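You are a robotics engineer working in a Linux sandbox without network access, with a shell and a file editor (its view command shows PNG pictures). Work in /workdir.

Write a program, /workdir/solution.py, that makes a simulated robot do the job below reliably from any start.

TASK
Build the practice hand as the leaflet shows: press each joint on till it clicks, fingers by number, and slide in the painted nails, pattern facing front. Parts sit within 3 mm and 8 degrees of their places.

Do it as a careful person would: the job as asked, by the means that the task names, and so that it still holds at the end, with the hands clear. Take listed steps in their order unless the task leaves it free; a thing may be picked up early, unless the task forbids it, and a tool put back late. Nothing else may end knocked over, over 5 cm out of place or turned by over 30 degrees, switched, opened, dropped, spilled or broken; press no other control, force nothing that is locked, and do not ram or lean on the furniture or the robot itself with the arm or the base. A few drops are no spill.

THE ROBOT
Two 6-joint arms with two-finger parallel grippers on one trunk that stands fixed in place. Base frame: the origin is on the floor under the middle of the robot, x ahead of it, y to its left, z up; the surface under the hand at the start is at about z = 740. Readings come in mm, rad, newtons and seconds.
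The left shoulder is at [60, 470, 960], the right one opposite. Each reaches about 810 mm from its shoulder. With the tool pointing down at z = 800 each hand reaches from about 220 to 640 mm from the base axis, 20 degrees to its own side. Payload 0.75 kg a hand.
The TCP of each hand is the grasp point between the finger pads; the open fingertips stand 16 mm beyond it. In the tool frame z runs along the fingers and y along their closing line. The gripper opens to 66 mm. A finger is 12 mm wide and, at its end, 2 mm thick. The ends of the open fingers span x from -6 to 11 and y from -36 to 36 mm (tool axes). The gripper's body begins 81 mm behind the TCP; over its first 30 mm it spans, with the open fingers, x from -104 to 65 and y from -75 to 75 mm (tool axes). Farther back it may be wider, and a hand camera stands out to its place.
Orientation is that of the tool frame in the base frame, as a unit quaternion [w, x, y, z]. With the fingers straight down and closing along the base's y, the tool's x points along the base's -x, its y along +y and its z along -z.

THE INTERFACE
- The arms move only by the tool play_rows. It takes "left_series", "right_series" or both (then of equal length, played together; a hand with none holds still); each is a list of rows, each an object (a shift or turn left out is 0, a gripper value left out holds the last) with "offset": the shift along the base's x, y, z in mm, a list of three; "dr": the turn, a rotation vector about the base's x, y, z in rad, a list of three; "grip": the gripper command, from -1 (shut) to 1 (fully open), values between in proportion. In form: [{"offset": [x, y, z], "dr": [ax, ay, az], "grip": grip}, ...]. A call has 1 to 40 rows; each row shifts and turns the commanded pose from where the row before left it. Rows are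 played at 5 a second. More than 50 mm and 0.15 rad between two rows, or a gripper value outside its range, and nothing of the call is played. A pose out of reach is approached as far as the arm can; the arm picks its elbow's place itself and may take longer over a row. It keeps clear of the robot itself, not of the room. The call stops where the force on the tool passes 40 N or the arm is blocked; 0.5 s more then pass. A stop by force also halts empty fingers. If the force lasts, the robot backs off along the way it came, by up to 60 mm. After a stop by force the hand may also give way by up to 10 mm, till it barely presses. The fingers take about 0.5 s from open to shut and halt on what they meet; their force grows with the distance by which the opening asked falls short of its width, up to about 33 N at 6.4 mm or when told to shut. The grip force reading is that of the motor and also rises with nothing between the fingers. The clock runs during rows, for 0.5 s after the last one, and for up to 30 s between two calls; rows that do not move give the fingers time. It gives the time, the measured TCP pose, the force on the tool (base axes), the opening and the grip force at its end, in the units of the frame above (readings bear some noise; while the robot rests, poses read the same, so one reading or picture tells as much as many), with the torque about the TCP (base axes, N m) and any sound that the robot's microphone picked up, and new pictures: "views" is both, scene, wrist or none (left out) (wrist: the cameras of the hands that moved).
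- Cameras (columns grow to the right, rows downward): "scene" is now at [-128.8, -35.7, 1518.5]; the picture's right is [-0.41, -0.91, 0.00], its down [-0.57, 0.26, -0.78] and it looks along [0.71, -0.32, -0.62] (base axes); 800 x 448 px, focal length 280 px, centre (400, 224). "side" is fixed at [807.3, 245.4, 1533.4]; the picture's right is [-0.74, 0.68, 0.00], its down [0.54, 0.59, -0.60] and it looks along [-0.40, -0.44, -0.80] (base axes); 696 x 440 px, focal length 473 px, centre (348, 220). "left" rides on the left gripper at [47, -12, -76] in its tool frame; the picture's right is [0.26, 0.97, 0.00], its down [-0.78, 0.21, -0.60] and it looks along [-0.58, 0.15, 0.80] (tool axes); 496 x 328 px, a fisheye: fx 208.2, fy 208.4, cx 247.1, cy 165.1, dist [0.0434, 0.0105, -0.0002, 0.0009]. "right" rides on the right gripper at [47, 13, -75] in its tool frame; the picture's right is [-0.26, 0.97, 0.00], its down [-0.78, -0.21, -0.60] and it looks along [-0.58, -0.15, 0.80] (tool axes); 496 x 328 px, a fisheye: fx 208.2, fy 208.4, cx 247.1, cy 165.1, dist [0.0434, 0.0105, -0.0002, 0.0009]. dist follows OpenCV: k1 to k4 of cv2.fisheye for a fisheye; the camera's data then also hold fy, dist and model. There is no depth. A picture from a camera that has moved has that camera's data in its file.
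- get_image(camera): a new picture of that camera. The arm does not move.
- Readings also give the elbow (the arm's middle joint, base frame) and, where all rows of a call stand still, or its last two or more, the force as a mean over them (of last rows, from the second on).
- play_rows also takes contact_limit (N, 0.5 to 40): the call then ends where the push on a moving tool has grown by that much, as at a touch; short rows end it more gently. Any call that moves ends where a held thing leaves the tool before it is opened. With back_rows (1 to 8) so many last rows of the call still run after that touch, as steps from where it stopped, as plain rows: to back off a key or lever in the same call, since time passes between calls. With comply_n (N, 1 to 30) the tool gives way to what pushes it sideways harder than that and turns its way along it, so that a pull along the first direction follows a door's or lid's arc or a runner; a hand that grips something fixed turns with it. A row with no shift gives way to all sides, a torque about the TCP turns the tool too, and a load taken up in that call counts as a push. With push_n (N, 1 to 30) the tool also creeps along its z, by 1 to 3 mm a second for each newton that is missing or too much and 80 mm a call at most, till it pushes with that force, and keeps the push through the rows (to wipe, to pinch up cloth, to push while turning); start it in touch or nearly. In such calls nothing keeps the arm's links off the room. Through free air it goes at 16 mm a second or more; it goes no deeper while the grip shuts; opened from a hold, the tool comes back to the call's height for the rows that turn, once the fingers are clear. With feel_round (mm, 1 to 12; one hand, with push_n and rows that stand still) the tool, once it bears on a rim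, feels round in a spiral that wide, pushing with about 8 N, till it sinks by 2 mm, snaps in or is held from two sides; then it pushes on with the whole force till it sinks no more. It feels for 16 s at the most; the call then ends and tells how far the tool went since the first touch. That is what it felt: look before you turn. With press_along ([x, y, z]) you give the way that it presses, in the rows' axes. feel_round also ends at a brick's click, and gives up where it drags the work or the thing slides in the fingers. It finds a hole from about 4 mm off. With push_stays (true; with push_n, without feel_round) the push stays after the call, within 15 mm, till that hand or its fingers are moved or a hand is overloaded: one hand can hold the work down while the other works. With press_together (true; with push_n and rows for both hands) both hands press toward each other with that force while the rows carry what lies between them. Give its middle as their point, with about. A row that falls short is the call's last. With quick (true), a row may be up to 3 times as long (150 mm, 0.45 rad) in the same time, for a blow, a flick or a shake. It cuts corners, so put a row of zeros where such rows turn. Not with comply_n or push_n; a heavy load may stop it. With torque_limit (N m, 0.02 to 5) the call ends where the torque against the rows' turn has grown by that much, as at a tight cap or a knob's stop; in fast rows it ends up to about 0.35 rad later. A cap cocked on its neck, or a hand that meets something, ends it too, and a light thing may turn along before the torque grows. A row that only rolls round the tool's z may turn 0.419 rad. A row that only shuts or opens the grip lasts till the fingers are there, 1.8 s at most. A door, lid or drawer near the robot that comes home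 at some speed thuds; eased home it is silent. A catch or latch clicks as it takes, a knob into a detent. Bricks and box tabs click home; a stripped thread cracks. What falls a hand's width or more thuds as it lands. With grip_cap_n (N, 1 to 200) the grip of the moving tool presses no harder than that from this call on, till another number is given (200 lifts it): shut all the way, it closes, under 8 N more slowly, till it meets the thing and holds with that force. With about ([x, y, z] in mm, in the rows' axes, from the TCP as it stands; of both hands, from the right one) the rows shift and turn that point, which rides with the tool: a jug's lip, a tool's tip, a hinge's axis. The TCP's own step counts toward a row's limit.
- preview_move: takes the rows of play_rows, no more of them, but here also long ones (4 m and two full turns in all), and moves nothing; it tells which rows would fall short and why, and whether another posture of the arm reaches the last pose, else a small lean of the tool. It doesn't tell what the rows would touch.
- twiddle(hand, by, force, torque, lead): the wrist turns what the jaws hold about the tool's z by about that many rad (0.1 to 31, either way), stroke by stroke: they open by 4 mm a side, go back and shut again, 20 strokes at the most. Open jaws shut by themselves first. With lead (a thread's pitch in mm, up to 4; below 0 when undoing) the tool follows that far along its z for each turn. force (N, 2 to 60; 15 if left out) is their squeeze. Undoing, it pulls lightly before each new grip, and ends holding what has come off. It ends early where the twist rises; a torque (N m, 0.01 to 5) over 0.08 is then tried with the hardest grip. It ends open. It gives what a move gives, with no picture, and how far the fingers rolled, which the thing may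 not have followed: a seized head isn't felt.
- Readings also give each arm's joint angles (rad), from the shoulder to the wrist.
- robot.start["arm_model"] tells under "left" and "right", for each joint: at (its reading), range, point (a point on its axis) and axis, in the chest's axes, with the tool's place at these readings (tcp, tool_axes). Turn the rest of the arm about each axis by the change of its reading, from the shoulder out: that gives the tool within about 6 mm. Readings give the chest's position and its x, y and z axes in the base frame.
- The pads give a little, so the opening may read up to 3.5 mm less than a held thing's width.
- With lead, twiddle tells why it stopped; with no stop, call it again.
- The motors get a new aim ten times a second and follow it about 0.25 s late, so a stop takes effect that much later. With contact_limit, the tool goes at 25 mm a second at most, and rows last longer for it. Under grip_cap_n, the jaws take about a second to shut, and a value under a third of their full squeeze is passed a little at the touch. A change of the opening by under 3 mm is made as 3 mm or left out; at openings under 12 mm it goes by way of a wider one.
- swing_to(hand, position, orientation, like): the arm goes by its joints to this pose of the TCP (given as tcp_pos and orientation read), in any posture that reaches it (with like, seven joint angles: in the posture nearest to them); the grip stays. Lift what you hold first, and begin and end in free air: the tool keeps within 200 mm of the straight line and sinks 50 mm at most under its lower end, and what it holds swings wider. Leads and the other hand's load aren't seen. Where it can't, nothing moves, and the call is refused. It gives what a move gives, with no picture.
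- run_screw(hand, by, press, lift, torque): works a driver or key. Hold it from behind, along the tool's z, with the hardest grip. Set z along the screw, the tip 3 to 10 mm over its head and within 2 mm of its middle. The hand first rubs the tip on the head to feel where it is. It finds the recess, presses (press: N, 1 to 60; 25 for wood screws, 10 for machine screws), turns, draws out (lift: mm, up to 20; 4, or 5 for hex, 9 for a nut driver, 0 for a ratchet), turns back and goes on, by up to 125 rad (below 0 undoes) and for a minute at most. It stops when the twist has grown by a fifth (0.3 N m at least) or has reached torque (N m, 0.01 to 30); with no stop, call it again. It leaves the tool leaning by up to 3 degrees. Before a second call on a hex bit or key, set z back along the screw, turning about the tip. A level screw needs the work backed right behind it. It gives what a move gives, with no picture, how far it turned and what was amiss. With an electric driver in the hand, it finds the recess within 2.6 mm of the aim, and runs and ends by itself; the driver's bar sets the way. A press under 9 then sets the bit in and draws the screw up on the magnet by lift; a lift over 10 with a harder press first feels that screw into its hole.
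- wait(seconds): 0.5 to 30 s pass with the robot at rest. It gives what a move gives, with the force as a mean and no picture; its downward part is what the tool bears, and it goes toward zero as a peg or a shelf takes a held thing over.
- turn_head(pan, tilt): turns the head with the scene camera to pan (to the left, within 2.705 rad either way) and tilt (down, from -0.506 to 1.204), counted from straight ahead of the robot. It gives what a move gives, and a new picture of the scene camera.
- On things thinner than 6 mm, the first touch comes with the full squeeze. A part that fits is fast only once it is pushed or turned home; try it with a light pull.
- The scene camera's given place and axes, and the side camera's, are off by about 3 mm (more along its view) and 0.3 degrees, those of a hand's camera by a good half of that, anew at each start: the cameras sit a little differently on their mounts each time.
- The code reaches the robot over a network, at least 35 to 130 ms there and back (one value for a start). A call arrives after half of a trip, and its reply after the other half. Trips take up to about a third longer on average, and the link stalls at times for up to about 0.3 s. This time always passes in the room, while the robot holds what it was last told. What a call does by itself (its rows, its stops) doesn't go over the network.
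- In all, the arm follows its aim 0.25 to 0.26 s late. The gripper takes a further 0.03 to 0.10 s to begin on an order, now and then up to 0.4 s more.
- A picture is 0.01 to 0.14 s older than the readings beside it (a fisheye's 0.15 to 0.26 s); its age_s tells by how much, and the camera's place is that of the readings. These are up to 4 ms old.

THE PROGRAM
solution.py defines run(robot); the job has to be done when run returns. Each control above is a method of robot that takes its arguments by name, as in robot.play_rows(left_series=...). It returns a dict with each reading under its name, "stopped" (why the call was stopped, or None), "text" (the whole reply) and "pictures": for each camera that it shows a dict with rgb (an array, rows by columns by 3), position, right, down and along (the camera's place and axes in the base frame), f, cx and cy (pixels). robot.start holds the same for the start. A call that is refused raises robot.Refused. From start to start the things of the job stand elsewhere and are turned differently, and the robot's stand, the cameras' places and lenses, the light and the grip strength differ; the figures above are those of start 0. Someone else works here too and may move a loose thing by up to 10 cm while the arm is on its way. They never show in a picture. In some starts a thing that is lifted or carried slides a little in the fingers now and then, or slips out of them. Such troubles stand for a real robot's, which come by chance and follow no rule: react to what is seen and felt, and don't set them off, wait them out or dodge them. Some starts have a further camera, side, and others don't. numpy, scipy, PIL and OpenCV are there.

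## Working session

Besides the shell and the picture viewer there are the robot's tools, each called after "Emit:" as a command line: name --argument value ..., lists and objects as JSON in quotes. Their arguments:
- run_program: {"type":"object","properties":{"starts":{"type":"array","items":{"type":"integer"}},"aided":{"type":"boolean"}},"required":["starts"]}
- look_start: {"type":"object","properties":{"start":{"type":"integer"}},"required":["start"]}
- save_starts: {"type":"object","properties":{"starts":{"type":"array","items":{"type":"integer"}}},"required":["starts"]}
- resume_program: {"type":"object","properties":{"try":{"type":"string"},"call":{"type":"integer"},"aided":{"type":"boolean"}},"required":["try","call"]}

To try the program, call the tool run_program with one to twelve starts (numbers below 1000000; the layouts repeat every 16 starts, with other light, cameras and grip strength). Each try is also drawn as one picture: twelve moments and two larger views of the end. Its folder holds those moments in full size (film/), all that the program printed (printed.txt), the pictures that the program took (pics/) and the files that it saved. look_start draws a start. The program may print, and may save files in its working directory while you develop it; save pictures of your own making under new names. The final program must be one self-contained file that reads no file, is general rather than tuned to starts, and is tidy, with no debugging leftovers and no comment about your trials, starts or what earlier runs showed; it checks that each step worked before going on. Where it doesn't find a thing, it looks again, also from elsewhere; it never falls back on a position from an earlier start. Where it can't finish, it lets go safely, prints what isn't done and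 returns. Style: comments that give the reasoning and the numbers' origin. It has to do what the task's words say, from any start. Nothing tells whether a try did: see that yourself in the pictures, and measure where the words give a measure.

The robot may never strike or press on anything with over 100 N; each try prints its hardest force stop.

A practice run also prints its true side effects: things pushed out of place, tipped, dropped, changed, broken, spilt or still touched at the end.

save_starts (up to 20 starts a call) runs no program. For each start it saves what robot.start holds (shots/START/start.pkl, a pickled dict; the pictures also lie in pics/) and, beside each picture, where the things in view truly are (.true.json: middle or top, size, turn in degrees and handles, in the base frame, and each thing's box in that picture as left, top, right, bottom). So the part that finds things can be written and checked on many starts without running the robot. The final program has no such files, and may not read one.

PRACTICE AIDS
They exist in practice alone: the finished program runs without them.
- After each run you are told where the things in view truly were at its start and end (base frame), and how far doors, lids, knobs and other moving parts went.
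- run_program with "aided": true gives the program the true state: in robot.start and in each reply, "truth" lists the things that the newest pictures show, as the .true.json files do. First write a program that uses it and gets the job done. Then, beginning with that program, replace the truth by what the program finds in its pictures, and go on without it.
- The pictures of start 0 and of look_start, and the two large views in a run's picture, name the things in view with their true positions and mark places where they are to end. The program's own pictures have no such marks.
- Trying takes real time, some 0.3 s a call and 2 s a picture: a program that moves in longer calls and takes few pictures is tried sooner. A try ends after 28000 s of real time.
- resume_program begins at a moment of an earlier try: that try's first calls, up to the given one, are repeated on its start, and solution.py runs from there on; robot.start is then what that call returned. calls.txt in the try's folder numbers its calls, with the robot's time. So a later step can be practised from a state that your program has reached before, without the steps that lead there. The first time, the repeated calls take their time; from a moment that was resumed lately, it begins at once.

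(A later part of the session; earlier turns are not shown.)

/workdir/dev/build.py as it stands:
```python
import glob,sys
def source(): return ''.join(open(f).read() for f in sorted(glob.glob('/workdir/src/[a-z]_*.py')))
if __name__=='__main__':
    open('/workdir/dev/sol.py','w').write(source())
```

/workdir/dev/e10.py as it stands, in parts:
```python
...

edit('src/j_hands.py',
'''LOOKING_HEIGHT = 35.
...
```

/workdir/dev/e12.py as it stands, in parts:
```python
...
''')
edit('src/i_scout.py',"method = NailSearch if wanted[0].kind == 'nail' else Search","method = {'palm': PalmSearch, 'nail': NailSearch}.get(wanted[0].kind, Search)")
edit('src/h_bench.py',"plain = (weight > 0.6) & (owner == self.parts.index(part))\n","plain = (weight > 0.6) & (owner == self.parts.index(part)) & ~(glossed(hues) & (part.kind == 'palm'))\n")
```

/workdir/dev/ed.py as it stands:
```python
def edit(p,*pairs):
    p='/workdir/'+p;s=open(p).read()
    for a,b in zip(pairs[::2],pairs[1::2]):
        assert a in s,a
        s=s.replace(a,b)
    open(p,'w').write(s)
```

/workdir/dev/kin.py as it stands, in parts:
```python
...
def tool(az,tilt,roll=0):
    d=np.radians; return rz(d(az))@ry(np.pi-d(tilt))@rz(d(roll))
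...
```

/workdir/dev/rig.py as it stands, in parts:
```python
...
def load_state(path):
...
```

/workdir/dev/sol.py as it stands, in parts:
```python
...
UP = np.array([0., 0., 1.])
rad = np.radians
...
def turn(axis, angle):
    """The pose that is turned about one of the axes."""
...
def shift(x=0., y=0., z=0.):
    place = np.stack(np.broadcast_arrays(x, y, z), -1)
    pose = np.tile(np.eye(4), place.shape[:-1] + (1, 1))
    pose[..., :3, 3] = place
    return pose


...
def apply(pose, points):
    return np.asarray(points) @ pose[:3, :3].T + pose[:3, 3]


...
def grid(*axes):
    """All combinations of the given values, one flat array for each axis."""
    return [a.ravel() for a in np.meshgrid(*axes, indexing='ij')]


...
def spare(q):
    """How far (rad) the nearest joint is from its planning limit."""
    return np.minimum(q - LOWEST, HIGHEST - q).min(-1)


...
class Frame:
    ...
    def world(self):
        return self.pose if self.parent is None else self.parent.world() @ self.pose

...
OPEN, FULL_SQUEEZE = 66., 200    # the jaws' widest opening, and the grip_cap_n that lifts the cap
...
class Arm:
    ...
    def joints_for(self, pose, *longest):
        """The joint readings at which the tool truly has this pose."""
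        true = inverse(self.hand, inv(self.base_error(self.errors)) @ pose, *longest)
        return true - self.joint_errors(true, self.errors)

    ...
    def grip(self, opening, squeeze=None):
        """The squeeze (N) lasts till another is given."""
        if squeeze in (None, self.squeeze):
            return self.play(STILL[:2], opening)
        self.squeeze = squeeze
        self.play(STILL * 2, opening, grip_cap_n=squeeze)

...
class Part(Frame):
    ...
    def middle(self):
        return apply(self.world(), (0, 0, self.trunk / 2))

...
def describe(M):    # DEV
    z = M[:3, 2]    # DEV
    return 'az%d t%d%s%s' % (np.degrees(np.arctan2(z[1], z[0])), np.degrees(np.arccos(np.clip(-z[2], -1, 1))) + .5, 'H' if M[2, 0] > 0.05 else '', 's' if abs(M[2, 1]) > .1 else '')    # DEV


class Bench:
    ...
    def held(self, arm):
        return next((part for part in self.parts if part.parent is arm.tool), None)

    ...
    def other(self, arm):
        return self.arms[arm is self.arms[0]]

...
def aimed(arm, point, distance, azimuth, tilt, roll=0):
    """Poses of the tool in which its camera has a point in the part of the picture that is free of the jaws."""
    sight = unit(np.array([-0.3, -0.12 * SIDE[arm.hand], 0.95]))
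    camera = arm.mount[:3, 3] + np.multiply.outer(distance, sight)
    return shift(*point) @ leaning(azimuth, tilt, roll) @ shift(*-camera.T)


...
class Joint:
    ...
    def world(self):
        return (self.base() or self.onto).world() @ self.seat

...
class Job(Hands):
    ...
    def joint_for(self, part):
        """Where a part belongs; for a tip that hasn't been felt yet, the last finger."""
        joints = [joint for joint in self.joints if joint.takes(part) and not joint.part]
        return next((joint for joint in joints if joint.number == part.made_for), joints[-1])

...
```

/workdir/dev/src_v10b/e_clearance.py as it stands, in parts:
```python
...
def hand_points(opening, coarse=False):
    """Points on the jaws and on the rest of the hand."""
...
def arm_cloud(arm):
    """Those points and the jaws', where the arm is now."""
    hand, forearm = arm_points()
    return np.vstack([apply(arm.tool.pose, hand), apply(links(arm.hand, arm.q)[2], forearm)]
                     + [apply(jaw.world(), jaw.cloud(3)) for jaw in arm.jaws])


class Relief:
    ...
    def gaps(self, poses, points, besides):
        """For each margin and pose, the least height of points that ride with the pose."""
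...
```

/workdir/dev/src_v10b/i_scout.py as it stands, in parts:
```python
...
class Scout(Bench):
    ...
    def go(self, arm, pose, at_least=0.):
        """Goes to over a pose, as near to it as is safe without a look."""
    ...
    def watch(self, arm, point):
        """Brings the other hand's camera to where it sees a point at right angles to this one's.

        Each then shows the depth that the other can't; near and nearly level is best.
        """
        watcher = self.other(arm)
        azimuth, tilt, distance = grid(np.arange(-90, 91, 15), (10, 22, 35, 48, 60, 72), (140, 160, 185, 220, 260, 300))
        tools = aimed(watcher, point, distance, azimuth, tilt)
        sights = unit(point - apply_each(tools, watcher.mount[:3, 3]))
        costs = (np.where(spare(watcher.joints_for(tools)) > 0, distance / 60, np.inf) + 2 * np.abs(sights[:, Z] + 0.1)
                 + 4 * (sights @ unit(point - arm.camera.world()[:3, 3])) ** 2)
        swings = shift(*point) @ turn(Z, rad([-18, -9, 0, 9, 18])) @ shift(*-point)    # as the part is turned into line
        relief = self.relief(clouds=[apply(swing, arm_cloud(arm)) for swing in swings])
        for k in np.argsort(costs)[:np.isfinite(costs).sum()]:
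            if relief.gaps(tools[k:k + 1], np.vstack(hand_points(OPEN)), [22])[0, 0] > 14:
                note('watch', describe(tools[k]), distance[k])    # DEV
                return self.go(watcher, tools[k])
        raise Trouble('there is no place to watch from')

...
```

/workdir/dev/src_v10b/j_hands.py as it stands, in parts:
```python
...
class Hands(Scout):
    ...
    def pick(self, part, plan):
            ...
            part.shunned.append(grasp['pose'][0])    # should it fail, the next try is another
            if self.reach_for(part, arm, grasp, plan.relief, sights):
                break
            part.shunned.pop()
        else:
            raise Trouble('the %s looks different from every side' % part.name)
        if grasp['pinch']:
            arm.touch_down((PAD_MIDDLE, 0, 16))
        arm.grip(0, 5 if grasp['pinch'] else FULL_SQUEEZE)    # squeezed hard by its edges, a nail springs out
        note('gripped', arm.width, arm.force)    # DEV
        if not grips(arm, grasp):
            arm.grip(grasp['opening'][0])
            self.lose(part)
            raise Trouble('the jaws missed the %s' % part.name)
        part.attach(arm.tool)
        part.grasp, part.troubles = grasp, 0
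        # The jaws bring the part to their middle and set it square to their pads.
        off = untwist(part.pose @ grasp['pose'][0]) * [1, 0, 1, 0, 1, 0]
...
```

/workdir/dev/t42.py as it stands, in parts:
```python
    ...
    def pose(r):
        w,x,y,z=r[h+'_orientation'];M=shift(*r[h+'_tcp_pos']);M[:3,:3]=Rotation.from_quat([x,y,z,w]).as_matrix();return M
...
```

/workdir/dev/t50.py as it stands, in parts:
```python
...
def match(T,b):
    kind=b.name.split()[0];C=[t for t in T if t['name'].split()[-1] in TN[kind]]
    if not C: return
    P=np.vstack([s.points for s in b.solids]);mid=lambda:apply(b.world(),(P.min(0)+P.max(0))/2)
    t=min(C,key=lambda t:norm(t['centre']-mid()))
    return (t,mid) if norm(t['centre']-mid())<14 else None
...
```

```bash
cd /workdir; cat src/f_parts.py
```

```text
# ---------------------------------------------------------------- parts and their grasps

PAD_MIDDLE = 3.5    # of the pointed pads, along the tool's x
JAW_ROOM = 9.       # the jaws open by so much more than a part's width
# pose: of the tool in the part's axes; risk: the cost of holding the part so; pressing: that of pressing it on so;
# makeshift: above 0, the cost of a grasp in which a lying part may turn, good only for moving it;
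# pinch: 1 where the ends of the jaws are to rest on the ground.
GRASP = np.dtype([('pose', float, (4, 4))] + [(name, float) for name in (
    'width', 'opening', 'risk', 'pressing', 'makeshift', 'pinch')])
TILTS = (0, 15, 30, 37, 45, 52, 60, 75, 90, 105, 120, 135)
AROUND = np.arange(0, 360, 15)


def grasp_family(width, azimuths, tilts, heights, depths, x=0., risk=0.):
    """Grasps across a part's axis; depth is how far along the jaws the axis lies.

    Pressing wants the camera on the low side, where it sees the joint, and a deep, low, steep grip.
    """
    azimuth, tilt, roll, height, depth = grid(azimuths, tilts, (0, 180), heights, depths)
    grasps = np.zeros(len(tilt), GRASP)
    grasps['pose'] = shift(x, 0, height) @ leaning(azimuth, tilt, roll) @ shift(-PAD_MIDDLE, 0, -depth)
    cost = ((tilt - 25) / 40) ** 2 + roll * tilt / 3000 + (depth - min(depths)) / 8 + (height - min(heights)) / 40
    grasps['pressing'] = np.where(tilt < 90, cost, np.inf)
    grasps['width'], grasps['opening'], grasps['risk'] = width, min(width + JAW_ROOM, OPEN), risk
    return grasps


def makeshift_grasps(part, fine=False):
    """Grasps from above with the very ends of the jaws, to get a lying finger or tip out of a tight place."""
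    across = grid((0, -15, 15, -30, 30, -45, 45), np.linspace(7, part.trunk - 7, 4), (0,))
    by_ends = grid((-70, 70, 90) + (-80, -60, 60, 80) * fine, (part.length / 2,), (-4, 0, 4))
    askew, along, aside = np.hstack([across, by_ends])
    k, flip, pitch, lean, room = grid(np.arange(len(askew)), (0, 180), np.arange(-60, 61, 5 if fine else 10),
                                      (0, -12, 12) + (-17, -6, 6, 17) * fine, (JAW_ROOM, 5))
    askew, along, aside = rad(askew[k]), along[k], aside[k]
    pose = part.world()
    heading = np.arctan2(pose[Y, Z], pose[X, Z])
    tools = (shift(*(pose[:3, 3] + np.outer(along, pose[:3, Z])).T) @ turn(Z, heading + askew + rad(flip))
             @ turn(X, rad(lean)) @ shift(x=aside) @ leaning(0, pitch) @ shift(-PAD_MIDDLE, 0, -13))
    sine, cosine = np.abs(np.sin(askew)), np.cos(askew) + 1e-3
    grasps = np.zeros(len(k), GRASP)
    grasps['pose'], grasps['pressing'] = inv(pose) @ tools, np.inf
    grasps['width'] = np.round(np.minimum((18 + 10 * sine) / cosine, part.length * sine + 18 * cosine))
    grasps['opening'] = grasps['width'] + room
    grasps['makeshift'] = (0.1 + sine + np.abs(aside) / 8 + (JAW_ROOM - room) / 4 + np.abs(lean) / 40
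                           + np.abs(along - part.trunk / 2) / 40 + (pitch / 100) ** 2)
    grasps['makeshift'] += (part.kind == 'tip') * (along > 23)    # its crown tapers, and is only 8 mm thick
    return grasps[grasps['opening'] <= OPEN]


def pinches():
    """Grasps of a fallen nail by its edges or, just to move it, by its ends.

    It is only 2 mm high, so both jaws have to touch the ground; their ends are 12 mm wide.
    """
    face, spin, pitch = grid((-90, 90), (0, 90, 180, 270), (-32, -25, -18, -10, 0, 10, 18, 25, 32))
    by_ends = spin % 180 == 0
    grasps = np.zeros(len(face), GRASP)
    grasps['pose'] = (shift(z=np.where(by_ends, 19, 29)) @ turn(X, rad(face)) @ turn(Z, rad(spin)) @ shift(z=-0.9)
                      @ leaning(0, pitch) @ shift(-PAD_MIDDLE - 6 * np.sign(pitch), 0, -16))
    camera_high, downward = grasps['pose'][:, Z, X] > 0, -grasps['pose'][:, Z, Z]    # once the nail is upright
    grasps['pressing'] = np.where(downward > 0.15, 1.5 * camera_high + 1 - downward, np.inf)
    grasps['width'], grasps['pinch'], grasps['risk'] = np.where(by_ends, 38, 12), 1, 1.5 + (pitch / 25) ** 4 / 2
    grasps['opening'] = grasps['width'] + JAW_ROOM
    return grasps


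def shapes_of(kind, number):
    if kind in ('finger', 'nail'):
        return {'finger': finger_shapes, 'nail': nail_shapes}[kind](number)
    return {'cuff': cuff_shapes, 'palm': palm_shapes, 'tip': tip_shapes}[kind]()


@functools.lru_cache(None)
def grasps_of(kind, length):
    """All grasps of a kind of part; the widths are those of its shapes, and a nail is held by its free end."""
    if kind == 'cuff':    # the last two are for one that has landed upside down
        families = [grasp_family(width, azimuths, tilts, (height,), (8,), risk=risk)
                    for tilts, height in ((TILTS, 13), (180 - np.array(TILTS[:7]), 8.7))
                    for width, azimuths, risk in ((41.3, (0, 180), 0), (57.1, (90, 270), 0.4))]
    elif kind == 'palm':
        # Lying, it is too wide for the jaws but at its oval wrist and across two pegs; by these it can be stood up.
        families = [grasp_family(34.5, (90, 270), TILTS[2:7], (93.5,), (11,), x, risk=1.5 + abs(x) / 20)
                    for x in (-25.5, 0, 25.5)]
        for family in families:
            family['pressing'] = np.inf
        families += [grasp_family(width, (90 + askew, 270 + askew), TILTS[8:], (3,), (8,), risk=2 + abs(askew) / 30)
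                     for askew, width in ((0, 57), (15, 56), (-15, 56), (30, 53), (-30, 53))]
        families += [grasp_family(27.5, (0, 180), TILTS[:7], (68,), (4,), x, risk=abs(x) / 20) for x in (-25, 0, 25)]
    elif kind == 'nail':
        families = [grasp_family(2, (0, 180), TILTS[:8] + (68, 85), (32,), (10,)), pinches()]
    else:
        families = [grasp_family(18.3, AROUND, TILTS, (14, 20) if length < 40 else (14, 22, length - 18), (5, 11))]
    grasps = np.concatenate(families)
    if kind == 'tip':    # it is squarish, and may roll toward its flats unseen as the jaws shut
        off_flats = np.abs(2 * grasps['pose'][:, X, Y] * grasps['pose'][:, Y, Y])
        grasps['pressing'] += 3 * off_flats
        grasps['risk'] += 0.4 * off_flats
    if kind == 'palm':    # the only part that is large enough to reach the hand or its camera
        hand = np.vstack([hand_points(OPEN)[1], (47, 0, -70)])
        solids = Frame(None, None, palm_shapes()).solids
        room = [min(solid.distance(apply(pose, hand)).min() for solid in solids) for pose in grasps['pose']]
        grasps = grasps[np.array(room) > 10]
    return grasps


class Part(Frame):
    """A part of the kit, wherever it is."""

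    def __init__(self, kind, number=0):
        super().__init__(np.eye(4), None, shapes_of(kind, number))
        self.kind, self.number = kind, number
        self.name = kind + (' %d' % number if number else '')
        self.paint = {'cuff': 'green', 'nail': COLOUR.get(number)}.get(kind, 'skin')
        self.round = kind in ('finger', 'tip')
        self.length = max(solid.points[:, Z].max() for solid in self.solids)
        self.trunk = self.length - PEG_HEIGHT * (kind in ('finger', 'palm'))
        self.grasps = grasps_of(kind, self.length)
        self.grasp = None     # the one it is held by
        self.shunned = []     # poses of the tool, in its axes, that have failed
        self.made_for = 0     # the finger that a tip has been felt to belong to
        self.refused = []     # the fingers that it has not fitted
        self.fetched = False
        self.troubles = 0     # since it was last taken
        self.losses = 0       # how often it has gone missing
        self.last_seen = None

    def middle(self):
        return apply(self.world(), (0, 0, self.trunk / 2))

    def lying(self):
        return abs(self.world()[Z, Z]) < 0.7

    def settle(self, floor=TABLE):
        """A small part lies flat on the floor unless it is clearly propped up; a nail's roll is too hard to see."""
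        if not self.lying() or self.kind in ('cuff', 'palm'):
            return
        if not self.round:
            self.pose = self.pose @ turn(Z, -np.arctan(self.pose[Z, X] / self.pose[Z, Y]))
        middle, axis = self.middle(), self.pose[:3, Z]
        flat = twist(np.r_[0, 0, 0, np.cross(UP, axis) * axis[Z] * (abs(axis[Z]) < 0.08)])
        raised = max(middle[Z], floor + self.rests()[1][Z, 3]) if self.round else middle[Z]
        self.pose = shift(*middle[:2], raised) @ flat @ shift(*-middle) @ self.pose

    def in_jaws(self, pose):
        """What is known of its pose in the jaws: it can't move across them, and a flat nail can only swing."""
        askew = 1.2 if self.kind == 'nail' and not self.grasp['pinch'] else 4
        rolling = np.diag([0, 0, 0, 0, 0, rad(6) ** 2 * self.round])
        return np.linalg.inv(np.linalg.inv(spread((1.5, 0.5, 1.5), (askew, 5, askew), pose)) + rolling)

    def revise_grasp(self):
        """If it has turned or slid in the jaws by more than they set it square, that is its grasp from now on."""
        off = untwist(self.pose @ self.grasp['pose'][0])
        if norm(off[:3]) > 4 or norm(off[3:]) > rad(8):
            self.grasp['pose'], self.home = inv(self.pose), self.pose
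            self.grasp['pressing'] += norm(off[:3]) / 5 + 3 * norm(off[3:]) if norm(off[3:]) < 0.5 else np.inf

    def rests(self):
        """How it can rest on a level top at the origin: standing, face down, face up and, the cuff, upside down."""
        lying = turn(X, np.pi / 2) @ shift(z=-self.trunk / 2)
        raised = shift(z=max(solid.points[:, Y].max() for solid in self.solids))
        if self.kind == 'palm':    # each face tapers by 5 degrees, from 31 mm below its middle on
            raised = raised @ shift(z=-2.7) @ turn(X, rad(5))
        inverted = [shift(z=self.trunk) @ turn(Y, np.pi)] * (self.kind == 'cuff')
        return [np.eye(4), raised @ lying, raised @ turn(Y, np.pi) @ lying] + inverted

    def rolls(self):
        """Turns about its axis after which it lies as well; a tip is flat-sided."""
        return turn(Z, rad(np.arange(0, 360, 90 if self.kind == 'tip' else 180)))

    def lookalikes(self):
        """Turns about its middle after which it looks much the same."""
        middle = shift(z=self.trunk / 2)
        turns = [turn(axis, np.pi) for axis in (Z, X, Y)]
        if self.round:
            turns += list(turn(Z, rad([-135, -90, -50, -25, 25, 50, 90, 135])))
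        return [middle @ some @ inv(middle) for some in turns]


def grips(arm, grasp):
    """Whether the shut jaws are as far apart as a grasp is wide; the pads give by up to 3.5 mm."""
    if grasp['makeshift'][0]:
        return arm.width > 5
    return max(0.3, grasp['width'][0] - 4) < arm.width < grasp['width'][0] + 4


# ---------------------------------------------------------------- choosing grasps

REGRASP = 2.5    # the cost of putting a part down and taking it anew


def holding_cost(arm, places, grasps, relief, coarse=False):
    """For each pose of a part and each grasp, the cost of taking or leaving it there: by joints and room."""
    upward = np.einsum('pi,gij->pgj', places[:, Z, :3], grasps['pose'][:, :3, :3])    # in the tool's axes
    unfit = (np.abs(places[:, Z, Z, None]) > 0.7) & (grasps['makeshift'] > 0)
    # Slanting jaws would tip a standing part, and past 17 degrees the lower one can't get under a lying one.
    place, grasp = np.nonzero((np.abs(upward[..., Y]) < 0.3) & (upward[..., Z] < -0.05) & ~unfit)
    costs = np.full(upward.shape[:2], np.inf)
    if len(place):
        tools = shift(z=2.5 * grasps['pinch'][grasp]) @ places[place] @ grasps['pose'][grasp]
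        left = spare(arm.joints_for(tools))
        if not coarse:
            left = np.minimum(left, spare(arm.joints_for(shift(z=45) @ tools)) + 0.05)
        for opening in np.unique(grasps['opening']):
            these = (left > 0) & (grasps['opening'][grasp] == opening)
            costs[place[these], grasp[these]] = (1.5 * np.clip(1 - left[these] / 0.25, 0, 1) ** 2
                                                 + relief.cost(tools[these], opening, coarse))
    return costs + 8 * upward[..., Y] ** 2 + grasps['risk']


def pressing_cost(arm, seat, grasps, relief):
    """The same for pressing a part on.

    A nearly straight elbow moves in jerks, and at a nearly straight wrist the force readings go wild.
    """
    costs = grasps['pressing'].copy()
    some = np.isfinite(costs)
    if some.any():
        q, above = (arm.joints_for(shift(z=up) @ seat @ grasps['pose'][some]) for up in (0, 35))
        costs[some] += (holding_cost(arm, seat[None], grasps[some], relief)[0] + 2 * np.clip(1.1 - q[:, 2], 0, 1)
                        + 4 * np.clip(0.85 - above[:, 2], 0, 1) + 4 * np.clip(0.6 - q[:, 4], 0, 1))
    return costs


def taking_cost(arms, part, grasps, relief):
    """For each arm and grasp, the cost of taking a part where it is."""
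    costs = np.array([holding_cost(arm, part.world()[None], grasps, relief)[0] for arm in arms]) + grasps['makeshift']
    if not part.lying():
        costs[:, grasps['pinch'] > 0] = np.inf
    for pose in part.shunned:
        off = untwist(inv(pose) @ grasps['pose'])
        costs += 1.5 * ((norm(off[:, :3], axis=1) < 20) & (norm(off[:, 3:], axis=1) < 0.35))
    return costs


def tightness(arms, part, relief):
    """The cost of the easiest way to get hold of a part."""
    cost = taking_cost(arms, part, part.grasps, relief).min()
    if cost > 1 and part.round and part.lying():
        cost = min(cost, taking_cost(arms, part, makeshift_grasps(part), relief).min())
    return cost


class Plan:
    """The cheapest way to bring a part to its seat, by way of the given resting poses, each with its toll, if need be.

    Unless it is due, the part is only brought as far as the first of these.
    """

    def __init__(self, arms, part, seat, rests, relief, due=True):
        self.arms, self.part, self.seat, self.relief, self.due = arms, part, seat, relief, due
        self.rests = np.reshape([pose for pose, _ in rests], (-1, 4, 4))
        self.tolls = np.array([toll for _, toll in rests])
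        self.pressing = np.array([pressing_cost(arm, seat, part.grasps, relief) for arm in arms])

    def resting_cost(self, arm, rests, grasps, coarse=False):
        costs = holding_cost(arm, shift(z=2) @ rests, grasps, self.relief, coarse)
        if self.part.kind == 'nail':    # it has to be fitted into its upright rests
            for k in np.nonzero(rests[:, Z, Z] > 0.7)[0]:
                costs[k] = pressing_cost(arm, rests[k], grasps, self.relief)
        return costs

    def by_rests(self):
        """The cost from each resting pose on, and from each grasp by way of one; with up to three regrasps."""
        resting = np.array([self.resting_cost(arm, self.rests, self.part.grasps, True) for arm in self.arms])
        onward = np.inf
        taking = np.where((self.rests[:, Z, Z, None] > 0.7) & (self.part.grasps['pinch'] > 0), np.inf, resting)
        for _ in range(3):
            values = REGRASP + self.tolls + (taking + np.minimum(self.pressing, onward)[:, None]).min((0, 2))
            onward = (resting + values[:, None]).min(1, initial=np.inf)
        return values, onward

    def first_grasp(self):
        """Cost, arm and grasp for taking the part where it is."""
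        grasps = self.part.grasps
        taking = taking_cost(self.arms, self.part, grasps, self.relief)
        total = taking + (self.pressing if self.due else np.inf)
        if total.min() > REGRASP + 0.5:
            total = np.minimum(total, taking + self.by_rests[1])
        for fine in (False, True):    # a makeshift grasp takes two regrasps, so it is only sought if all else is dearer
            if total.min() > 2 * REGRASP + 1 + 3 * fine and self.part.round and self.part.lying():
                makeshift = makeshift_grasps(self.part, fine)
                taking = taking_cost(self.arms, self.part, makeshift, self.relief)
                grasps, total = np.r_[grasps, makeshift], np.c_[total, taking + 2 * REGRASP + 1]
        arm, grasp = np.unravel_index(total.argmin(), total.shape)
        return total.min(), self.arms[arm], grasps[grasp:grasp + 1].copy()

    def destination(self, arm, grasp):
        """Where to bring the part as it lies in the jaws: the seat, a resting pose or nowhere."""
        direct = pressing_cost(arm, self.seat, grasp, self.relief)[0] if self.due else np.inf
        if direct <= REGRASP + self.pressing.min() + 1 < np.inf:
            return self.seat
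        rests, values = self.rests, np.minimum(self.by_rests[0], 50)
        total = self.resting_cost(arm, rests, grasp)[:, 0] + values
        if self.part.round and not np.isfinite(total).any():    # as a last resort it is laid down rolled to one side
            lying, rolls = np.abs(rests[:, Z, Z]) < 0.7, turn(Z, rad(np.arange(15, 180, 15)))
            rests, values = (rests[lying, None] @ rolls).reshape(-1, 4, 4), np.repeat(values[lying], len(rolls))
            total = self.resting_cost(arm, rests, grasp)[:, 0] + values + 5 - 2 * np.abs(rests[:, Z, Y])
        least = total.min(initial=np.inf)
        if np.isfinite(min(direct, least)):
            return self.seat if direct <= least else rests[total.argmin()]
```

```bash
cd /workdir; cat src/e_clearance.py; cat > dev/t141.py <<'E'
from rig import *
import sys
s=load_state(sys.argv[1]);sol.note=lambda *a:None
arm=[a for a in s.arms if s.held(a)][0];part=s.held(arm);watcher=s.other(arm)
joint=s.joint_for(part)
print(arm.hand,describe(arm.tool.pose),np.round(arm.tool.pose[:3,3]),np.round(arm.camera.world()[:3,3]),np.round(part.middle()))
point=part.world()[:3,3]-20*UP
azimuth, tilt, distance = grid(np.arange(-90, 91, 15), (10, 22, 35, 48, 60, 72), (140, 160, 185, 220, 260, 300,350,400))
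tools = aimed(watcher, point, distance, azimuth, tilt)
ok=spare(watcher.joints_for(tools)) > 0
swings = shift(*point) @ turn(Z, rad([-18, -9, 0, 9, 18])) @ shift(*-point)
relief = s.relief(clouds=[apply(swing, arm_cloud(arm)) for swing in swings])
g=relief.gaps(tools[ok], np.vstack(hand_points(OPEN)), [22])[0]
print(ok.sum())
for k in np.argsort(-g)[:12]: print(azimuth[ok][k],tilt[ok][k],distance[ok][k],round(g[k]))
E
cd dev; python t141.py 069_start212/s1371.pkl
```

```text
# ---------------------------------------------------------------- keeping clear

# The hand behind its jaws, in tool axes: rail, camera mount, housing and wrist. The rail is as
# the robot's description gives it; the corners of the next two are measured against a table top.
HAND_BODY = [block(*box, 'robot') for box in ((-40, 40, -75, 75, -111, -81), (30, 65, -32, 32, -115, -85),
                                              (-104, -40, -25, 25, -145, -96), (-36, 36, -36, 36, -235, -111))]
FOREARM_BODY = block(-35, 35, -35, 35, -FOREARM, 0, 'robot')
FOREARM_POINTS = FOREARM_BODY.cloud(30)
# Grades of room: beside and under the jaws, beside and under the rest (mm), and the cost of having no more.
GRADES = ((6, 2, 20, 12, 0.), (3.5, 2, 13, 8, 0.3), (2, 1.5, 8, 5, 1.), (0.8, 0.5, 5, 3, 3.), (0, 0, 3, 2, 6.))


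@functools.lru_cache(None)
def hand_points(opening, coarse=False):
    """Points on the jaws and on the rest of the hand."""
    jaws = [solid.cloud(pitch * (5 if coarse else 1)) + [0, side * opening / 2, 0]
            for side in (1, -1) for solid, pitch in zip(jaw_shapes(side), (6, 2.5))]
    jaws += [solid.points + [0, side * opening / 2, 0] for side in (1, -1) for solid in jaw_shapes(side)]
    body = [solid.cloud(40 if coarse else 10) for solid in HAND_BODY] + [solid.points for solid in HAND_BODY]
    return np.vstack(jaws), np.vstack(body)


@functools.lru_cache(None)
def arm_points():
    """Points on hand and forearm, close enough together to leave no holes in a relief."""
    return np.vstack([solid.cloud(5) for solid in HAND_BODY]), FOREARM_BODY.cloud(5)


def arm_cloud(arm):
    """Those points and the jaws', where the arm is now."""
    hand, forearm = arm_points()
    return np.vstack([apply(arm.tool.pose, hand), apply(links(arm.hand, arm.q)[2], forearm)]
                     + [apply(jaw.world(), jaw.cloud(3)) for jaw in arm.jaws])


class Relief:
    """The height of all that a hand has to keep off, on a grid.

    What is clear of it at one height is clear all the way up, so hands come and go from above.
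    """
    CELL, CORNER, SIZE = 1.5, np.array([-50., -700.]), (700, 930)    # as far as the arms reach ahead of the robot

    def __init__(self, floor, clouds=()):
        self.tops = {0: floor.astype(np.float32)}
        for points in clouds:
            np.maximum.at(self.tops[0].ravel(), self.cells(points), points[:, Z].astype(np.float32))

    @classmethod
    def places(cls):
        rows, columns = grid(*map(np.arange, cls.SIZE))
        return (np.c_[rows, columns] + 0.5) * cls.CELL + cls.CORNER

    def cells(self, points):
        row, column = (np.clip((points[..., k] - self.CORNER[k]) / self.CELL, 0, self.SIZE[k] - 1).astype(np.int32)
                       for k in (X, Y))
        return row * self.SIZE[1] + column

    def top(self, beside):
        """The highest thing within so many mm of each cell."""
        if beside not in self.tops:
            steps = np.arange(-int(beside / self.CELL + 0.5), int(beside / self.CELL + 0.5) + 1) * self.CELL
            self.tops[beside] = cv2.dilate(self.tops[0], np.uint8(np.hypot(steps, steps[:, None]) <= beside + 0.75))
        return self.tops[beside].ravel()

    def gaps(self, poses, points, besides):
        """For each margin and pose, the least height of points that ride with the pose."""
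        found = [np.zeros((len(besides), 0))]
        for first in range(0, len(poses), 500):
            some = poses[first:first + 500].astype(np.float32)
            placed = points.astype(np.float32) @ np.swapaxes(some[:, :3, :3], 1, 2) + some[:, None, :3, 3]
            cells = self.cells(placed)
            found.append([(placed[..., Z] - self.top(beside)[cells]).min(1) for beside in besides])
        return np.hstack(found)

    def cost(self, poses, opening, coarse=False):
        """The cost of each pose of the tool by its grade of room."""
        beside_jaws, under_jaws, beside_body, under_body, costs = np.array(GRADES).T
        if coarse:    # few points need wide margins
            beside_jaws, beside_body = [12] * len(GRADES), [20] * len(GRADES)
        jaws, body = hand_points(opening, coarse)
        clear = ((self.gaps(poses, jaws, beside_jaws) >= under_jaws[:, None])
                 & (self.gaps(poses, body, beside_body) >= under_body[:, None]))
        return np.where(clear, costs[:, None], np.inf).min(0)


class NoWay(Trouble):
    """Nothing has moved, as no way was found."""


def way_to(arm, pose, relief, load, at_least=0.):
    """Joint angles for going up, and for going across and down to over a pose, as low as is safe but at_least so high.

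    load holds the points of what the hand carries; an empty hand opens once it is up. The robot's own swing_to
    may stray by 200 mm, which is too much near the hand.
    """
    points = np.vstack(hand_points(round(arm.width) if len(load) else OPEN, True) + (load,))
    margin = 13    # long moves arrive up to 8 mm off

    def room(q):
        q = np.asarray(q)
        forearm = relief.gaps(links(arm.hand, q)[2], FOREARM_POINTS, [margin])[0]
        return np.minimum(relief.gaps(arm.pose_at(q), points, [margin])[0], forearm)

    def limited(q):
        return np.clip(q, LOWEST - 0.12, HIGHEST + 0.12)

    def bent(q, detour):
        """The aim lies over the arm, and over a raised arm that is out of reach sooner."""
        return limited(q + detour + np.eye(6)[2] * max(0, 0.85 - q[2] - detour[2]) * detour.any())

    def rise(start, least, extra, first=None):
        """Up till the hand is clear, and as straight as the joints allow; the elbow stays well bent if it is."""
        longest = np.clip(norm(apply(start, (0, 0, -HAND)) - shoulder(arm.hand)), 584, 594)    # straight: 606 mm
        q = arm.joints_for(shift(z=least + np.arange(0, 200, 10.)) @ start, longest)
        q = limited(q[:max(1, int(np.cumprod(spare(q) > -0.3).sum()))])
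        q = q if first is None else q - q[0] + first
        clear = np.nonzero(room(q) >= margin)[0]
        return q[:clear[0] + 1 + extra // 10] if len(clear) else q

    # Turning joint 2 back lifts the whole arm; bending joint 3 as well draws it in.
    detours = [np.array([0, -back, bend, 0, 0, 0]) for back, bend in (
        (0, 0), (0.1, 0), (0.22, 0), (0.35, 0.25), (0.5, 0.2), (0.7, 0.6), (1, 0.8))]
    for extra_up, extra_down in ((0, 0), (60, 0), (60, 60)):
        up, down = rise(arm.tool.pose, 0, extra_up, arm.q), rise(pose, at_least, extra_down)
        best, best_room = None, 3.
        for a, b in sorted(itertools.product(detours, detours), key=lambda pair: norm(pair[0]) + norm(pair[1])):
            corners = [up[-1], bent(up[-1], a), bent(down[-1], b), down[-1]]
            least = room(np.vstack([np.linspace(p, q, int(np.abs(q - p).max() / 0.04) + 2)
                                    for p, q in zip(corners, corners[1:])])).min()
            if least > best_room:
                best, best_room = corners, least
            if least >= min(margin, room([up[-1], down[-1]]).min()) - 2:
                break
        if best:
            return list(up[1:]), [q for q, before in zip(best[1:], best) if norm(q - before) > 0]
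    raise NoWay('there is no clear way for the %s hand' % arm.hand)
right az0 t66 [ 596. -236.  815.] [ 507. -221.  801.] [ 611. -236.  795.]
27
-45 48 400 141
-60 35 400 84
-45 60 400 33
-60 48 350 29
-45 35 400 2
-90 48 400 -31
-75 35 400 -31
-45 48 350 -72
-75 48 400 -74
-90 60 400 -89
-75 60 400 -89
-45 48 300 -94
```

```bash
cd /workdir; cat > dev/t142.py <<'E'
import re,glob
for f in sorted(glob.glob('/workdir/runs/*/notes.txt')):
    L=open(f).read().split('\n');run=f.split('/')[-2]
    forced=any('DROPPED' in l for l in L)
    first=int(re.match(r'\[(\d+)',L[0])[1]) if L[0] else -1
    last='';picks=0;nails=0;out=[]
    for i,l in enumerate(L):
        if 'gripped' in l: picks+=1
        m=re.match(r'\[(\d+)\] ((cuff|palm|finger \d|tip|nail \d)) \[',l)
        if m: last=m[2]
        if 'gripped' in l and last.startswith('nail'): nails+=1
        if 'left the tool' in l and 'TEXT' in l and not any('DROPPED' in x for x in L[i:i+3]): out.append('%s(pick %d, call %s)'%(last,picks,l.split(']')[0][1:]))
    if first<20 and (out or nails): print(run,'forced'*forced,'picks',picks,'nail picks',nails,out)
E
python dev/t142.py
```

```text
045_start24  picks 33 nail picks 7 ['tip(pick 22, call 795)']
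050_start21 forced picks 29 nail picks 2 ['tip(pick 23, call 839)']
050_start22 forced picks 36 nail picks 8 ['nail 1(pick 31, call 1094)']
052_start32  picks 38 nail picks 8 ['tip(pick 20, call 643)']
052_start37  picks 35 nail picks 9 []
053_start34  picks 33 nail picks 8 ['tip(pick 21, call 772)']
053_start38  picks 35 nail picks 8 []
054_start33  picks 29 nail picks 1 []
055_start39  picks 40 nail picks 8 ['tip(pick 27, call 870)']
056_start49  picks 37 nail picks 8 []
056_start67  picks 39 nail picks 8 []
057_start41  picks 33 nail picks 8 []
058_start45  picks 41 nail picks 10 ['tip(pick 22, call 725)']
059_start26  picks 44 nail picks 11 []
059_start27  picks 35 nail picks 7 []
060_start28  picks 33 nail picks 7 []
060_start31  picks 35 nail picks 7 []
060_start36  picks 31 nail picks 7 ['tip(pick 17, call 571)']
061_start46  picks 37 nail picks 7 []
061_start47  picks 36 nail picks 7 []
061_start48  picks 33 nail picks 7 []
061_start55  picks 35 nail picks 7 []
061_start61  picks 34 nail picks 7 ['palm(pick 4, call 135)']
061_start74  picks 38 nail picks 7 []
068_start209 forced picks 14 nail picks 0 ['palm(pick 10, call 282)']
069_start212 forced picks 43 nail picks 12 []
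069_start213 forced picks 39 nail picks 5 ['tip(pick 27, call 768)']
069_start214 forced picks 47 nail picks 5 []
069_start215 forced picks 36 nail picks 1 []
069_start216 forced picks 51 nail picks 15 ['nail 3(pick 48, call 1596)', 'nail 3(pick 50, call 1656)']
069_start217 forced picks 37 nail picks 2 []
```

```bash
cd /workdir; python - <<'E'
import sys; sys.path.insert(0,'dev')
from ed import edit
edit('src/i_scout.py','''        azimuth, tilt, distance = grid(np.arange(-90, 91, 15), (10, 22, 35, 48, 60, 72), (140, 160, 185, 220, 260, 300))
''','''        azimuth, tilt, distance = grid(np.arange(-90, 91, 15), (10, 22, 35, 48, 60, 72),
                                       (140, 160, 185, 220, 260, 300, 350, 400))
''')
edit('src/j_hands.py','''        arm.grip(0, 5 if grasp['pinch'] else FULL_SQUEEZE)    # squeezed hard by its edges, a nail springs out
''','''        # Squeezed hard by its edges, a nail springs out; but jaws that drag on the ground may stall short of it.
        for squeeze in (5, 7, 9) if grasp['pinch'] else (FULL_SQUEEZE,):
            arm.grip(0, squeeze)
            if arm.width < grasp['width'][0]:
                break
''')
E
python dev/build.py; cat > solution.py <<'E'
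import sys; sys.path.insert(0,'/workdir/dev')
from rig import *
def run(robot):
    go(robot,'069_start217/s0278.pkl',until='finger 5',most=4)
E
```

```text
(no output)
```

Emit:
resume_program --try "069_start217" --call 278 --aided true

```text
start 217: the program ran to its end; ended at 965 s after 177 calls; force stops 0; side effects: none; picture: runs/070_start217/film.png
truly, at the start (base frame, mm): wrist cuff middle [488.0, 122.0, 759.0], turned -90.0 degrees; painted nail middle [605.0, -238.0, 769.0], turned -90.0 degrees; painted nail middle [605.0, -318.0, 769.0], turned -90.0 degrees; painted nail middle [605.0, -198.0, 769.0], turned -90.0 degrees; painted nail middle [605.0, -158.0, 769.0], turned -90.0 degrees; painted nail middle [605.0, -278.0, 769.0], turned -90.0 degrees; practice palm middle [588.0, 138.0, 795.0], turned -90.0 degrees; practice thumb middle [407.0, -312.0, 748.0], turned 5.0 degrees; practice fingertip middle [583.0, 41.0, 757.0], turned 43.0 degrees; practice finger middle [475.0, -158.0, 774.0], turned -90.0 degrees; practice fingertip middle [559.0, -176.0, 757.0], turned -170.0 degrees; practice finger middle [475.0, -318.0, 779.0], turned -90.0 degrees; practice fingertip middle [538.0, -238.0, 766.0], turned -90.0 degrees; practice finger middle [475.0, -198.0, 776.0], turned -90.0 degrees; practice fingertip middle [504.0, -388.0, 749.0], turned 74.0 degrees; practice finger middle [475.0, -238.0, 770.0], turned -90.0 degrees
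truly, at the end (base frame, mm): wrist cuff middle [535.0, -50.0, 777.0], turned -91.0 degrees; painted nail middle [592.0, -242.0, 769.0], turned -92.0 degrees; painted nail middle [590.0, -322.0, 769.0], turned -91.0 degrees; painted nail middle [593.0, -202.0, 769.0], turned -91.0 degrees; painted nail middle [594.0, -162.0, 769.0], turned -92.0 degrees; painted nail middle [591.0, -282.0, 769.0], turned -92.0 degrees; practice palm middle [536.0, -35.0, 835.0], turned -93.0 degrees; practice thumb middle [539.0, 23.0, 859.0], turned -93.0 degrees; practice fingertip middle [578.0, 37.0, 757.0], turned 41.0 degrees; practice finger middle [537.0, -12.0, 900.0], turned -93.0 degrees; practice fingertip middle [548.0, -179.0, 757.0], turned -171.0 degrees; practice finger middle [536.0, -38.0, 904.0], turned -93.0 degrees; practice fingertip middle [546.0, -260.0, 757.0], turned -145.0 degrees; practice finger middle [534.0, -63.0, 902.0], turned -93.0 degrees; practice fingertip middle [504.0, -388.0, 749.0], turned 74.0 degrees; practice finger middle [461.0, -239.0, 770.0], turned -94.0 degrees
stopped early
calls 455 real 469 s cpu 41
```

```bash
cd /workdir; grep -v "^\[[0-9]*\] to \| bear \| seat \|spot" runs/070_start217/notes.txt | sed -n '18,90p' | cut -c1-190
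```

```text
[314]    look r board 93/98 [-0.1  0.2 -1.4  0.1 -0.1 -0.4] stand [-1.8  0.6 -1.7]
[316]    look r board 81/106 stand 19/19 [-0.   0.5 -0.3 -0.  -0.4  0.2] stand [-2.2  0.1 -1.7]
[318]    look r board 129/150 stand 31/34 palm 32/37 [ 0.   0.4 -0.1 -0.1 -0.1 -0. ] stand [-1.7  0.4 -2. ]
[320]    look r board 108/123 [-0.1  0.6 -0.6  0.2 -0.3  0.1] stand [-1.7  0.4 -2. ]
[320] gone tip [ 539.  -233.1  765.8]
[320] found tip [ 560.  -251.8  757.7] lying
[320] found tip [582.4  46.6 757.3] lying
[320] found tip [ 694.8 -270.5  748.8] lying
[320] found tip [ 505.3 -382.5  749.7] lying
[320] found tip [ 560.  -170.9  757.1] lying
[320] found finger 2 [ 492.2 -241.1  757.4] lying
[320] finger 2 [ 492.2 -241.1  757.4] right 6.9 az150 t0 [ -7.  -11.3  19.2] makeshift
[322]    look r board 155/160 stand 26/27 [-0.  -0.2  1.2 -0.1  0.   0.1] stand [-1.8  0.1 -2. ]
[322]    locate finger 2 76/84 [ 0.1 -0.  -0.3 -0.1 -0.4  1.5] [89, 18, -4, -67, 21, -17, 9, 72, 64, 0, -2, 26]
[326] reached [-0.6  0.1 -0.6 -0.1  0.2  0. ] [ 1.4  1.5 -0.3]
[327] gripped 17.0 [-0.6 -0.3  0.9]
[329] board? [22.  0.  0.  0.] [128.   0.   0.   0.]
[329] BOARD [-8.6 -2.7 -0.   0.   0.  -1.6]
[329]    look r board 119/131 [ 0.  -0.1 -0.2  0.3 -0.1 -0. ] stand [-1.8  0.1 -2. ]
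[329]    locate finger 2 22/89 FAILED [  0.1   0.1  43.7   5.8 179.4  -1. ] [-106, -55, -81, -54, -90, -124, -122, -108, -106, -101, -94, -109, -125]
[329]    locate finger 2 99/103 [ 15.7  -7.7  -0.9 -19.2 -40.3   3.2] [-28, -98, -66, -66, -74, -131, -76, 112, 14, -29, -80, -70, -91, -116]
[329] in hand [  6.8   1.6  -1.5  -4.3  -1.2 -44.5]
[331]    look r board 34/34 stand 39/40 palm 9/12 [-1.1  1.2  0.  -0.1 -0.3  0.1] stand [-1.7  0.5 -2. ]
[331]    locate finger 2 96/102 [ 0.2  0.3  0.1  0.1 -0.3  0.5]
[334] put [ 1.3  1.1  0.7  0.  -0.  -0. ] [0.5 2.  1.4] at [390.  -60.  748.9] az157 t3 lying
[336] finger 2 [390.  -60.  748.9] left 1.8 az-90 t45H [-2.7 -4.6 32.3]
[339]    look l board 19/26 stand 25/29 [-0.1  1.   0.2  0.1 -0.   0.1] stand [-1.5  0.4 -2. ]
[339]    locate finger 2 80/94 [  0.1  -0.    1.2  -0.1  -0.2 -17.1] [66, 15, 8, -16, 19, -36, -11, 74, 16, 18, 43, 34, 65]
[343] reached [-0.5 -0.1 -0.3  0.1  0.1 -0.2] [-3.3  3.   3.5]
[344] gripped 17.2 [-2.4  2.2  1.5]
[346]    look l board 10/10 stand 28/35 [-0.1  0.1  0.1 -0.   0.  -0. ] stand [-1.5  0.3 -2. ]
[346]    locate finger 2 95/107 [0.1 0.2 0.3 0.1 0.4 3.2] [125, 29, 8, -73, 29, -26, -1, -10, 101, 0, -30, 24]
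[346] in hand [-0.2 -0.5 -0.5 -2.5  0.  -2. ]
[348]    look l board 43/60 palm 180/205 finger1 56/59 [ 0.   0.8 -0.3  0.   0.1  0.1] stand [-0.9 -0.7 -2. ]
[349] watch az90 t72 220.0
[351]    look r board 47/47 stand 5/8 palm 22/24 [ 0.  -0.2 -0.1 -0.  -0.1  0.1] stand [-1.1 -0.1 -1.7]
[352]    locate finger 2 98/134 [-0.2 -0.4 -0.1 -0.9  0.3  0.2] [110, -22, -26, -82, 8, -46, -14, -40, 64, -20, -31, 3]
[352]    look l board 98/111 stand 5/8 palm 193/229 finger1 58/62 finger2 83/116 [ 0.4 -0.1  0.   0.  -0.  -0.2] stand [-1.  -0.1 -1.7]
[352] miss [ 2.5 -1.1  4.5 -0.7 -1.3 -0.1]
[357]    look r board 48/48 palm 23/25 [-0.1 -0.   0.  -0.1 -0.   0. ] stand [-0.8 -0.  -1.7]
[358]    locate finger 2 94/122 [-0.1  0.   0.2  0.5  0.1 -0.3]
[358]    look l board 90/107 palm 206/239 finger1 60/68 finger2 93/120 [-0.  -0.2  0.1 -0.  -0.1 -0. ] stand [-0.8  0.1 -1.7]
[358] check [-0.7  0.8 -0.2  0.  -0.3  0.4]
[369] TEXT ['heard: snap'] None
[370] on finger 2 [-0.5 -0.6  0.9 -0.5  0.4 -0.7] click
[373]    look r board 49/49 palm 26/29 finger2 28/39 [ 0.3 -0.  -0.1  0.   0.1 -0.1] stand [-0.5  0.2 -1.4]
[373] ===== finger 3 t=821
[373] finger 3 [ 460.1 -314.2  774.4] right 0.3 az73 t37 [ 0.2 -0.1 20.1]
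[376]    look r board 165/198 stand 23/30 palm 44/52 finger1 7/8 finger2 15/22 [ 0.7  0.5 -0.5 -0.  -0.   0.1] stand [-0.6  0.4 -1.6]
[376]    locate finger 3 108/112 [-0.9  0.9 -0.3  0.2  0.8 -0.1] [135, 34, 13, -11, 9, 45, 46, -9, 28, -3, -58, -31]
[380] reached [ 0.2 -0.   0.3 -0.3 -0.2 -0.2] [-3.5 -0.8  2.4]
[381] gripped 16.8 [-3.3 -0.7  2. ]
[383]    look r board 92/104 palm 23/27 finger2 6/6 [-0.2 -0.1 -0.  -0.   0.  -0.1] stand [-0.5  0.6 -1.5]
[383]    locate finger 3 89/99 [-0.4  0.1  0.7  0.7  1.   0.1] [109, 26, 21, 15, 33, 29, 33, 45, -12, -41, -66, 26]
[383] in hand [ 0.3  0.1 -0.5  0.3 -1.3 -0.3]
[385]    look r board 57/57 palm 32/33 finger1 20/26 finger2 48/57 [-0.1  0.4 -0.3  0.1 -0.1 -0. ] stand [-0.1 -0.3 -1.7]
[386] watch az-29 t72 220.0
[388]    look l board 45/63 stand 7/7 palm 124/155 finger1 36/42 finger2 36/50 [ 0.3  0.7  0.1 -0.  -0.1 -0.1] stand [ 0.5 -0.1 -1.8]
[389]    locate finger 3 101/116 [-0.3 -0.1 -0.3 -0.7 -0.8 -0.1] [112, 39, 10, 17, 29, -17, 14, -21, 19, -52, -64, 23]
[389]    look r board 99/117 stand 11/11 palm 205/246 finger1 62/72 finger2 42/57 finger3 101/116 [ 0.4 -1.   0.1  0.  -0.   0.1] stand [ 0.2 -0.3 -1.8]
[389] miss [-2.3  1.3 -1.2  0.8 -0.3  0.3]
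[394]    look l board 42/61 stand 8/8 palm 110/153 finger1 34/42 finger2 34/50 [ 0.   0.2  0.1  0.1  0.  -0.1] stand [ 0.  -0.3 -1.9]
[395]    locate finger 3 98/109 [-0.1 -0.  -0.1 -0.1 -0.2  0.1]
[395]    look r board 95/113 stand 15/15 palm 222/269 finger1 54/65 finger2 36/52 finger3 98/110 [-0.1  0.   0.  -0.   0.   0. ] stand [ 0.  -0.4 -1.8]
[395] check [ 1.3  0.2  1.   0.7 -0.1  0.8]
[407] TEXT ['heard: snap'] None
[408] on finger 3 [-0.2  0.1  0.8  0.6 -0.5 -0.9] click
[411]    look l board 45/61 stand 10/10 palm 110/147 finger3 24/34 finger1 30/42 finger2 36/50 [ 0.2  0.3  0.1 -0.   0.1  0. ] stand [-0.6 -0.4 -1.6]
[411] ===== finger 4 t=888
[411] finger 4 [ 462.9 -194.2  771.8] right 0.3 az88 t45 [ 1.1 -0.  20. ]
[414]    look r board 139/152 stand 27/34 palm 58/63 finger3 28/28 finger1 11/14 finger2 9/17 [ 0.  -0.  -0.3 -0.2  0.   0.1] stand [-0.7 -0.3 -2. ]
[414]    locate finger 4 85/90 [-0.3  0.1 -0.  -0.1  0.1  0. ] [107, 18, 16, -17, 14, 14, 32, 48, -21, -28, -48, -9]
[418] reached [ 0.5 -0.8  0.5 -0.3  0.   0.6] [-3.7 -1.5  2.3]
```

```bash
cd /workdir; rm -rf dev/src_v10b; cp -r src dev/src_v11; python dev/final.py; cp solution.py dev/final_2.py; wc -l solution.py; head -40 solution.py; grep -c DEV solution.py; df -h . | tail -1
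```

```text
2740 lines; over 120: 0 max 120
2739 solution.py
"""Builds the practice hand: cuff, palm, fingers by number, fingertips and nails, in the leaflet's order.

The arms truly stand some mm and degrees from their readings, while a peg draws a part in from only 2 mm. So
all is done by sight. The kit is modelled as convex solids, and their outlines are fitted to the pictures of
the hands' cameras; each fit also calibrates the arm that took the picture. One hand carries a part, the
other watches the joint from the side. A joint counts as made when its click is heard, a nail when it is
seen in its pocket. A part that lies, or can't be pressed on as it is held, is regrasped by way of the table.

Lengths are mm, forces N, and angles rad, except for short lists of degrees. The robot's figures come from its
description unless they are marked as measured; the kit's are measured on its parts. Costs only rank choices:
1 is about a grasp with 2 mm of room beside the jaws, and one more regrasp costs 2.5.
"""
import contextlib
import functools
import itertools

import cv2
import numpy as np
from scipy.linalg import block_diag
from scipy.optimize import linear_sum_assignment
from scipy.spatial import KDTree
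from scipy.spatial.transform import Rotation

# ---------------------------------------------------------------- poses
# A pose is a 4 x 4 matrix in mm; the helpers also take stacks of them.

X, Y, Z = 0, 1, 2
UP = np.array([0., 0., 1.])
rad = np.radians
norm = np.linalg.norm


def turn(axis, angle):
    """The pose that is turned about one of the axes."""
    angle = np.asarray(angle, float)
    pose = np.zeros(angle.shape + (4, 4))
    i, j = (axis + 1) % 3, (axis + 2) % 3
    pose[..., 3, 3] = pose[..., axis, axis] = 1
    pose[..., i, i] = pose[..., j, j] = np.cos(angle)
    pose[..., j, i] = np.sin(angle)
0
/dev/vda        252G   13G   69G  16% /
```

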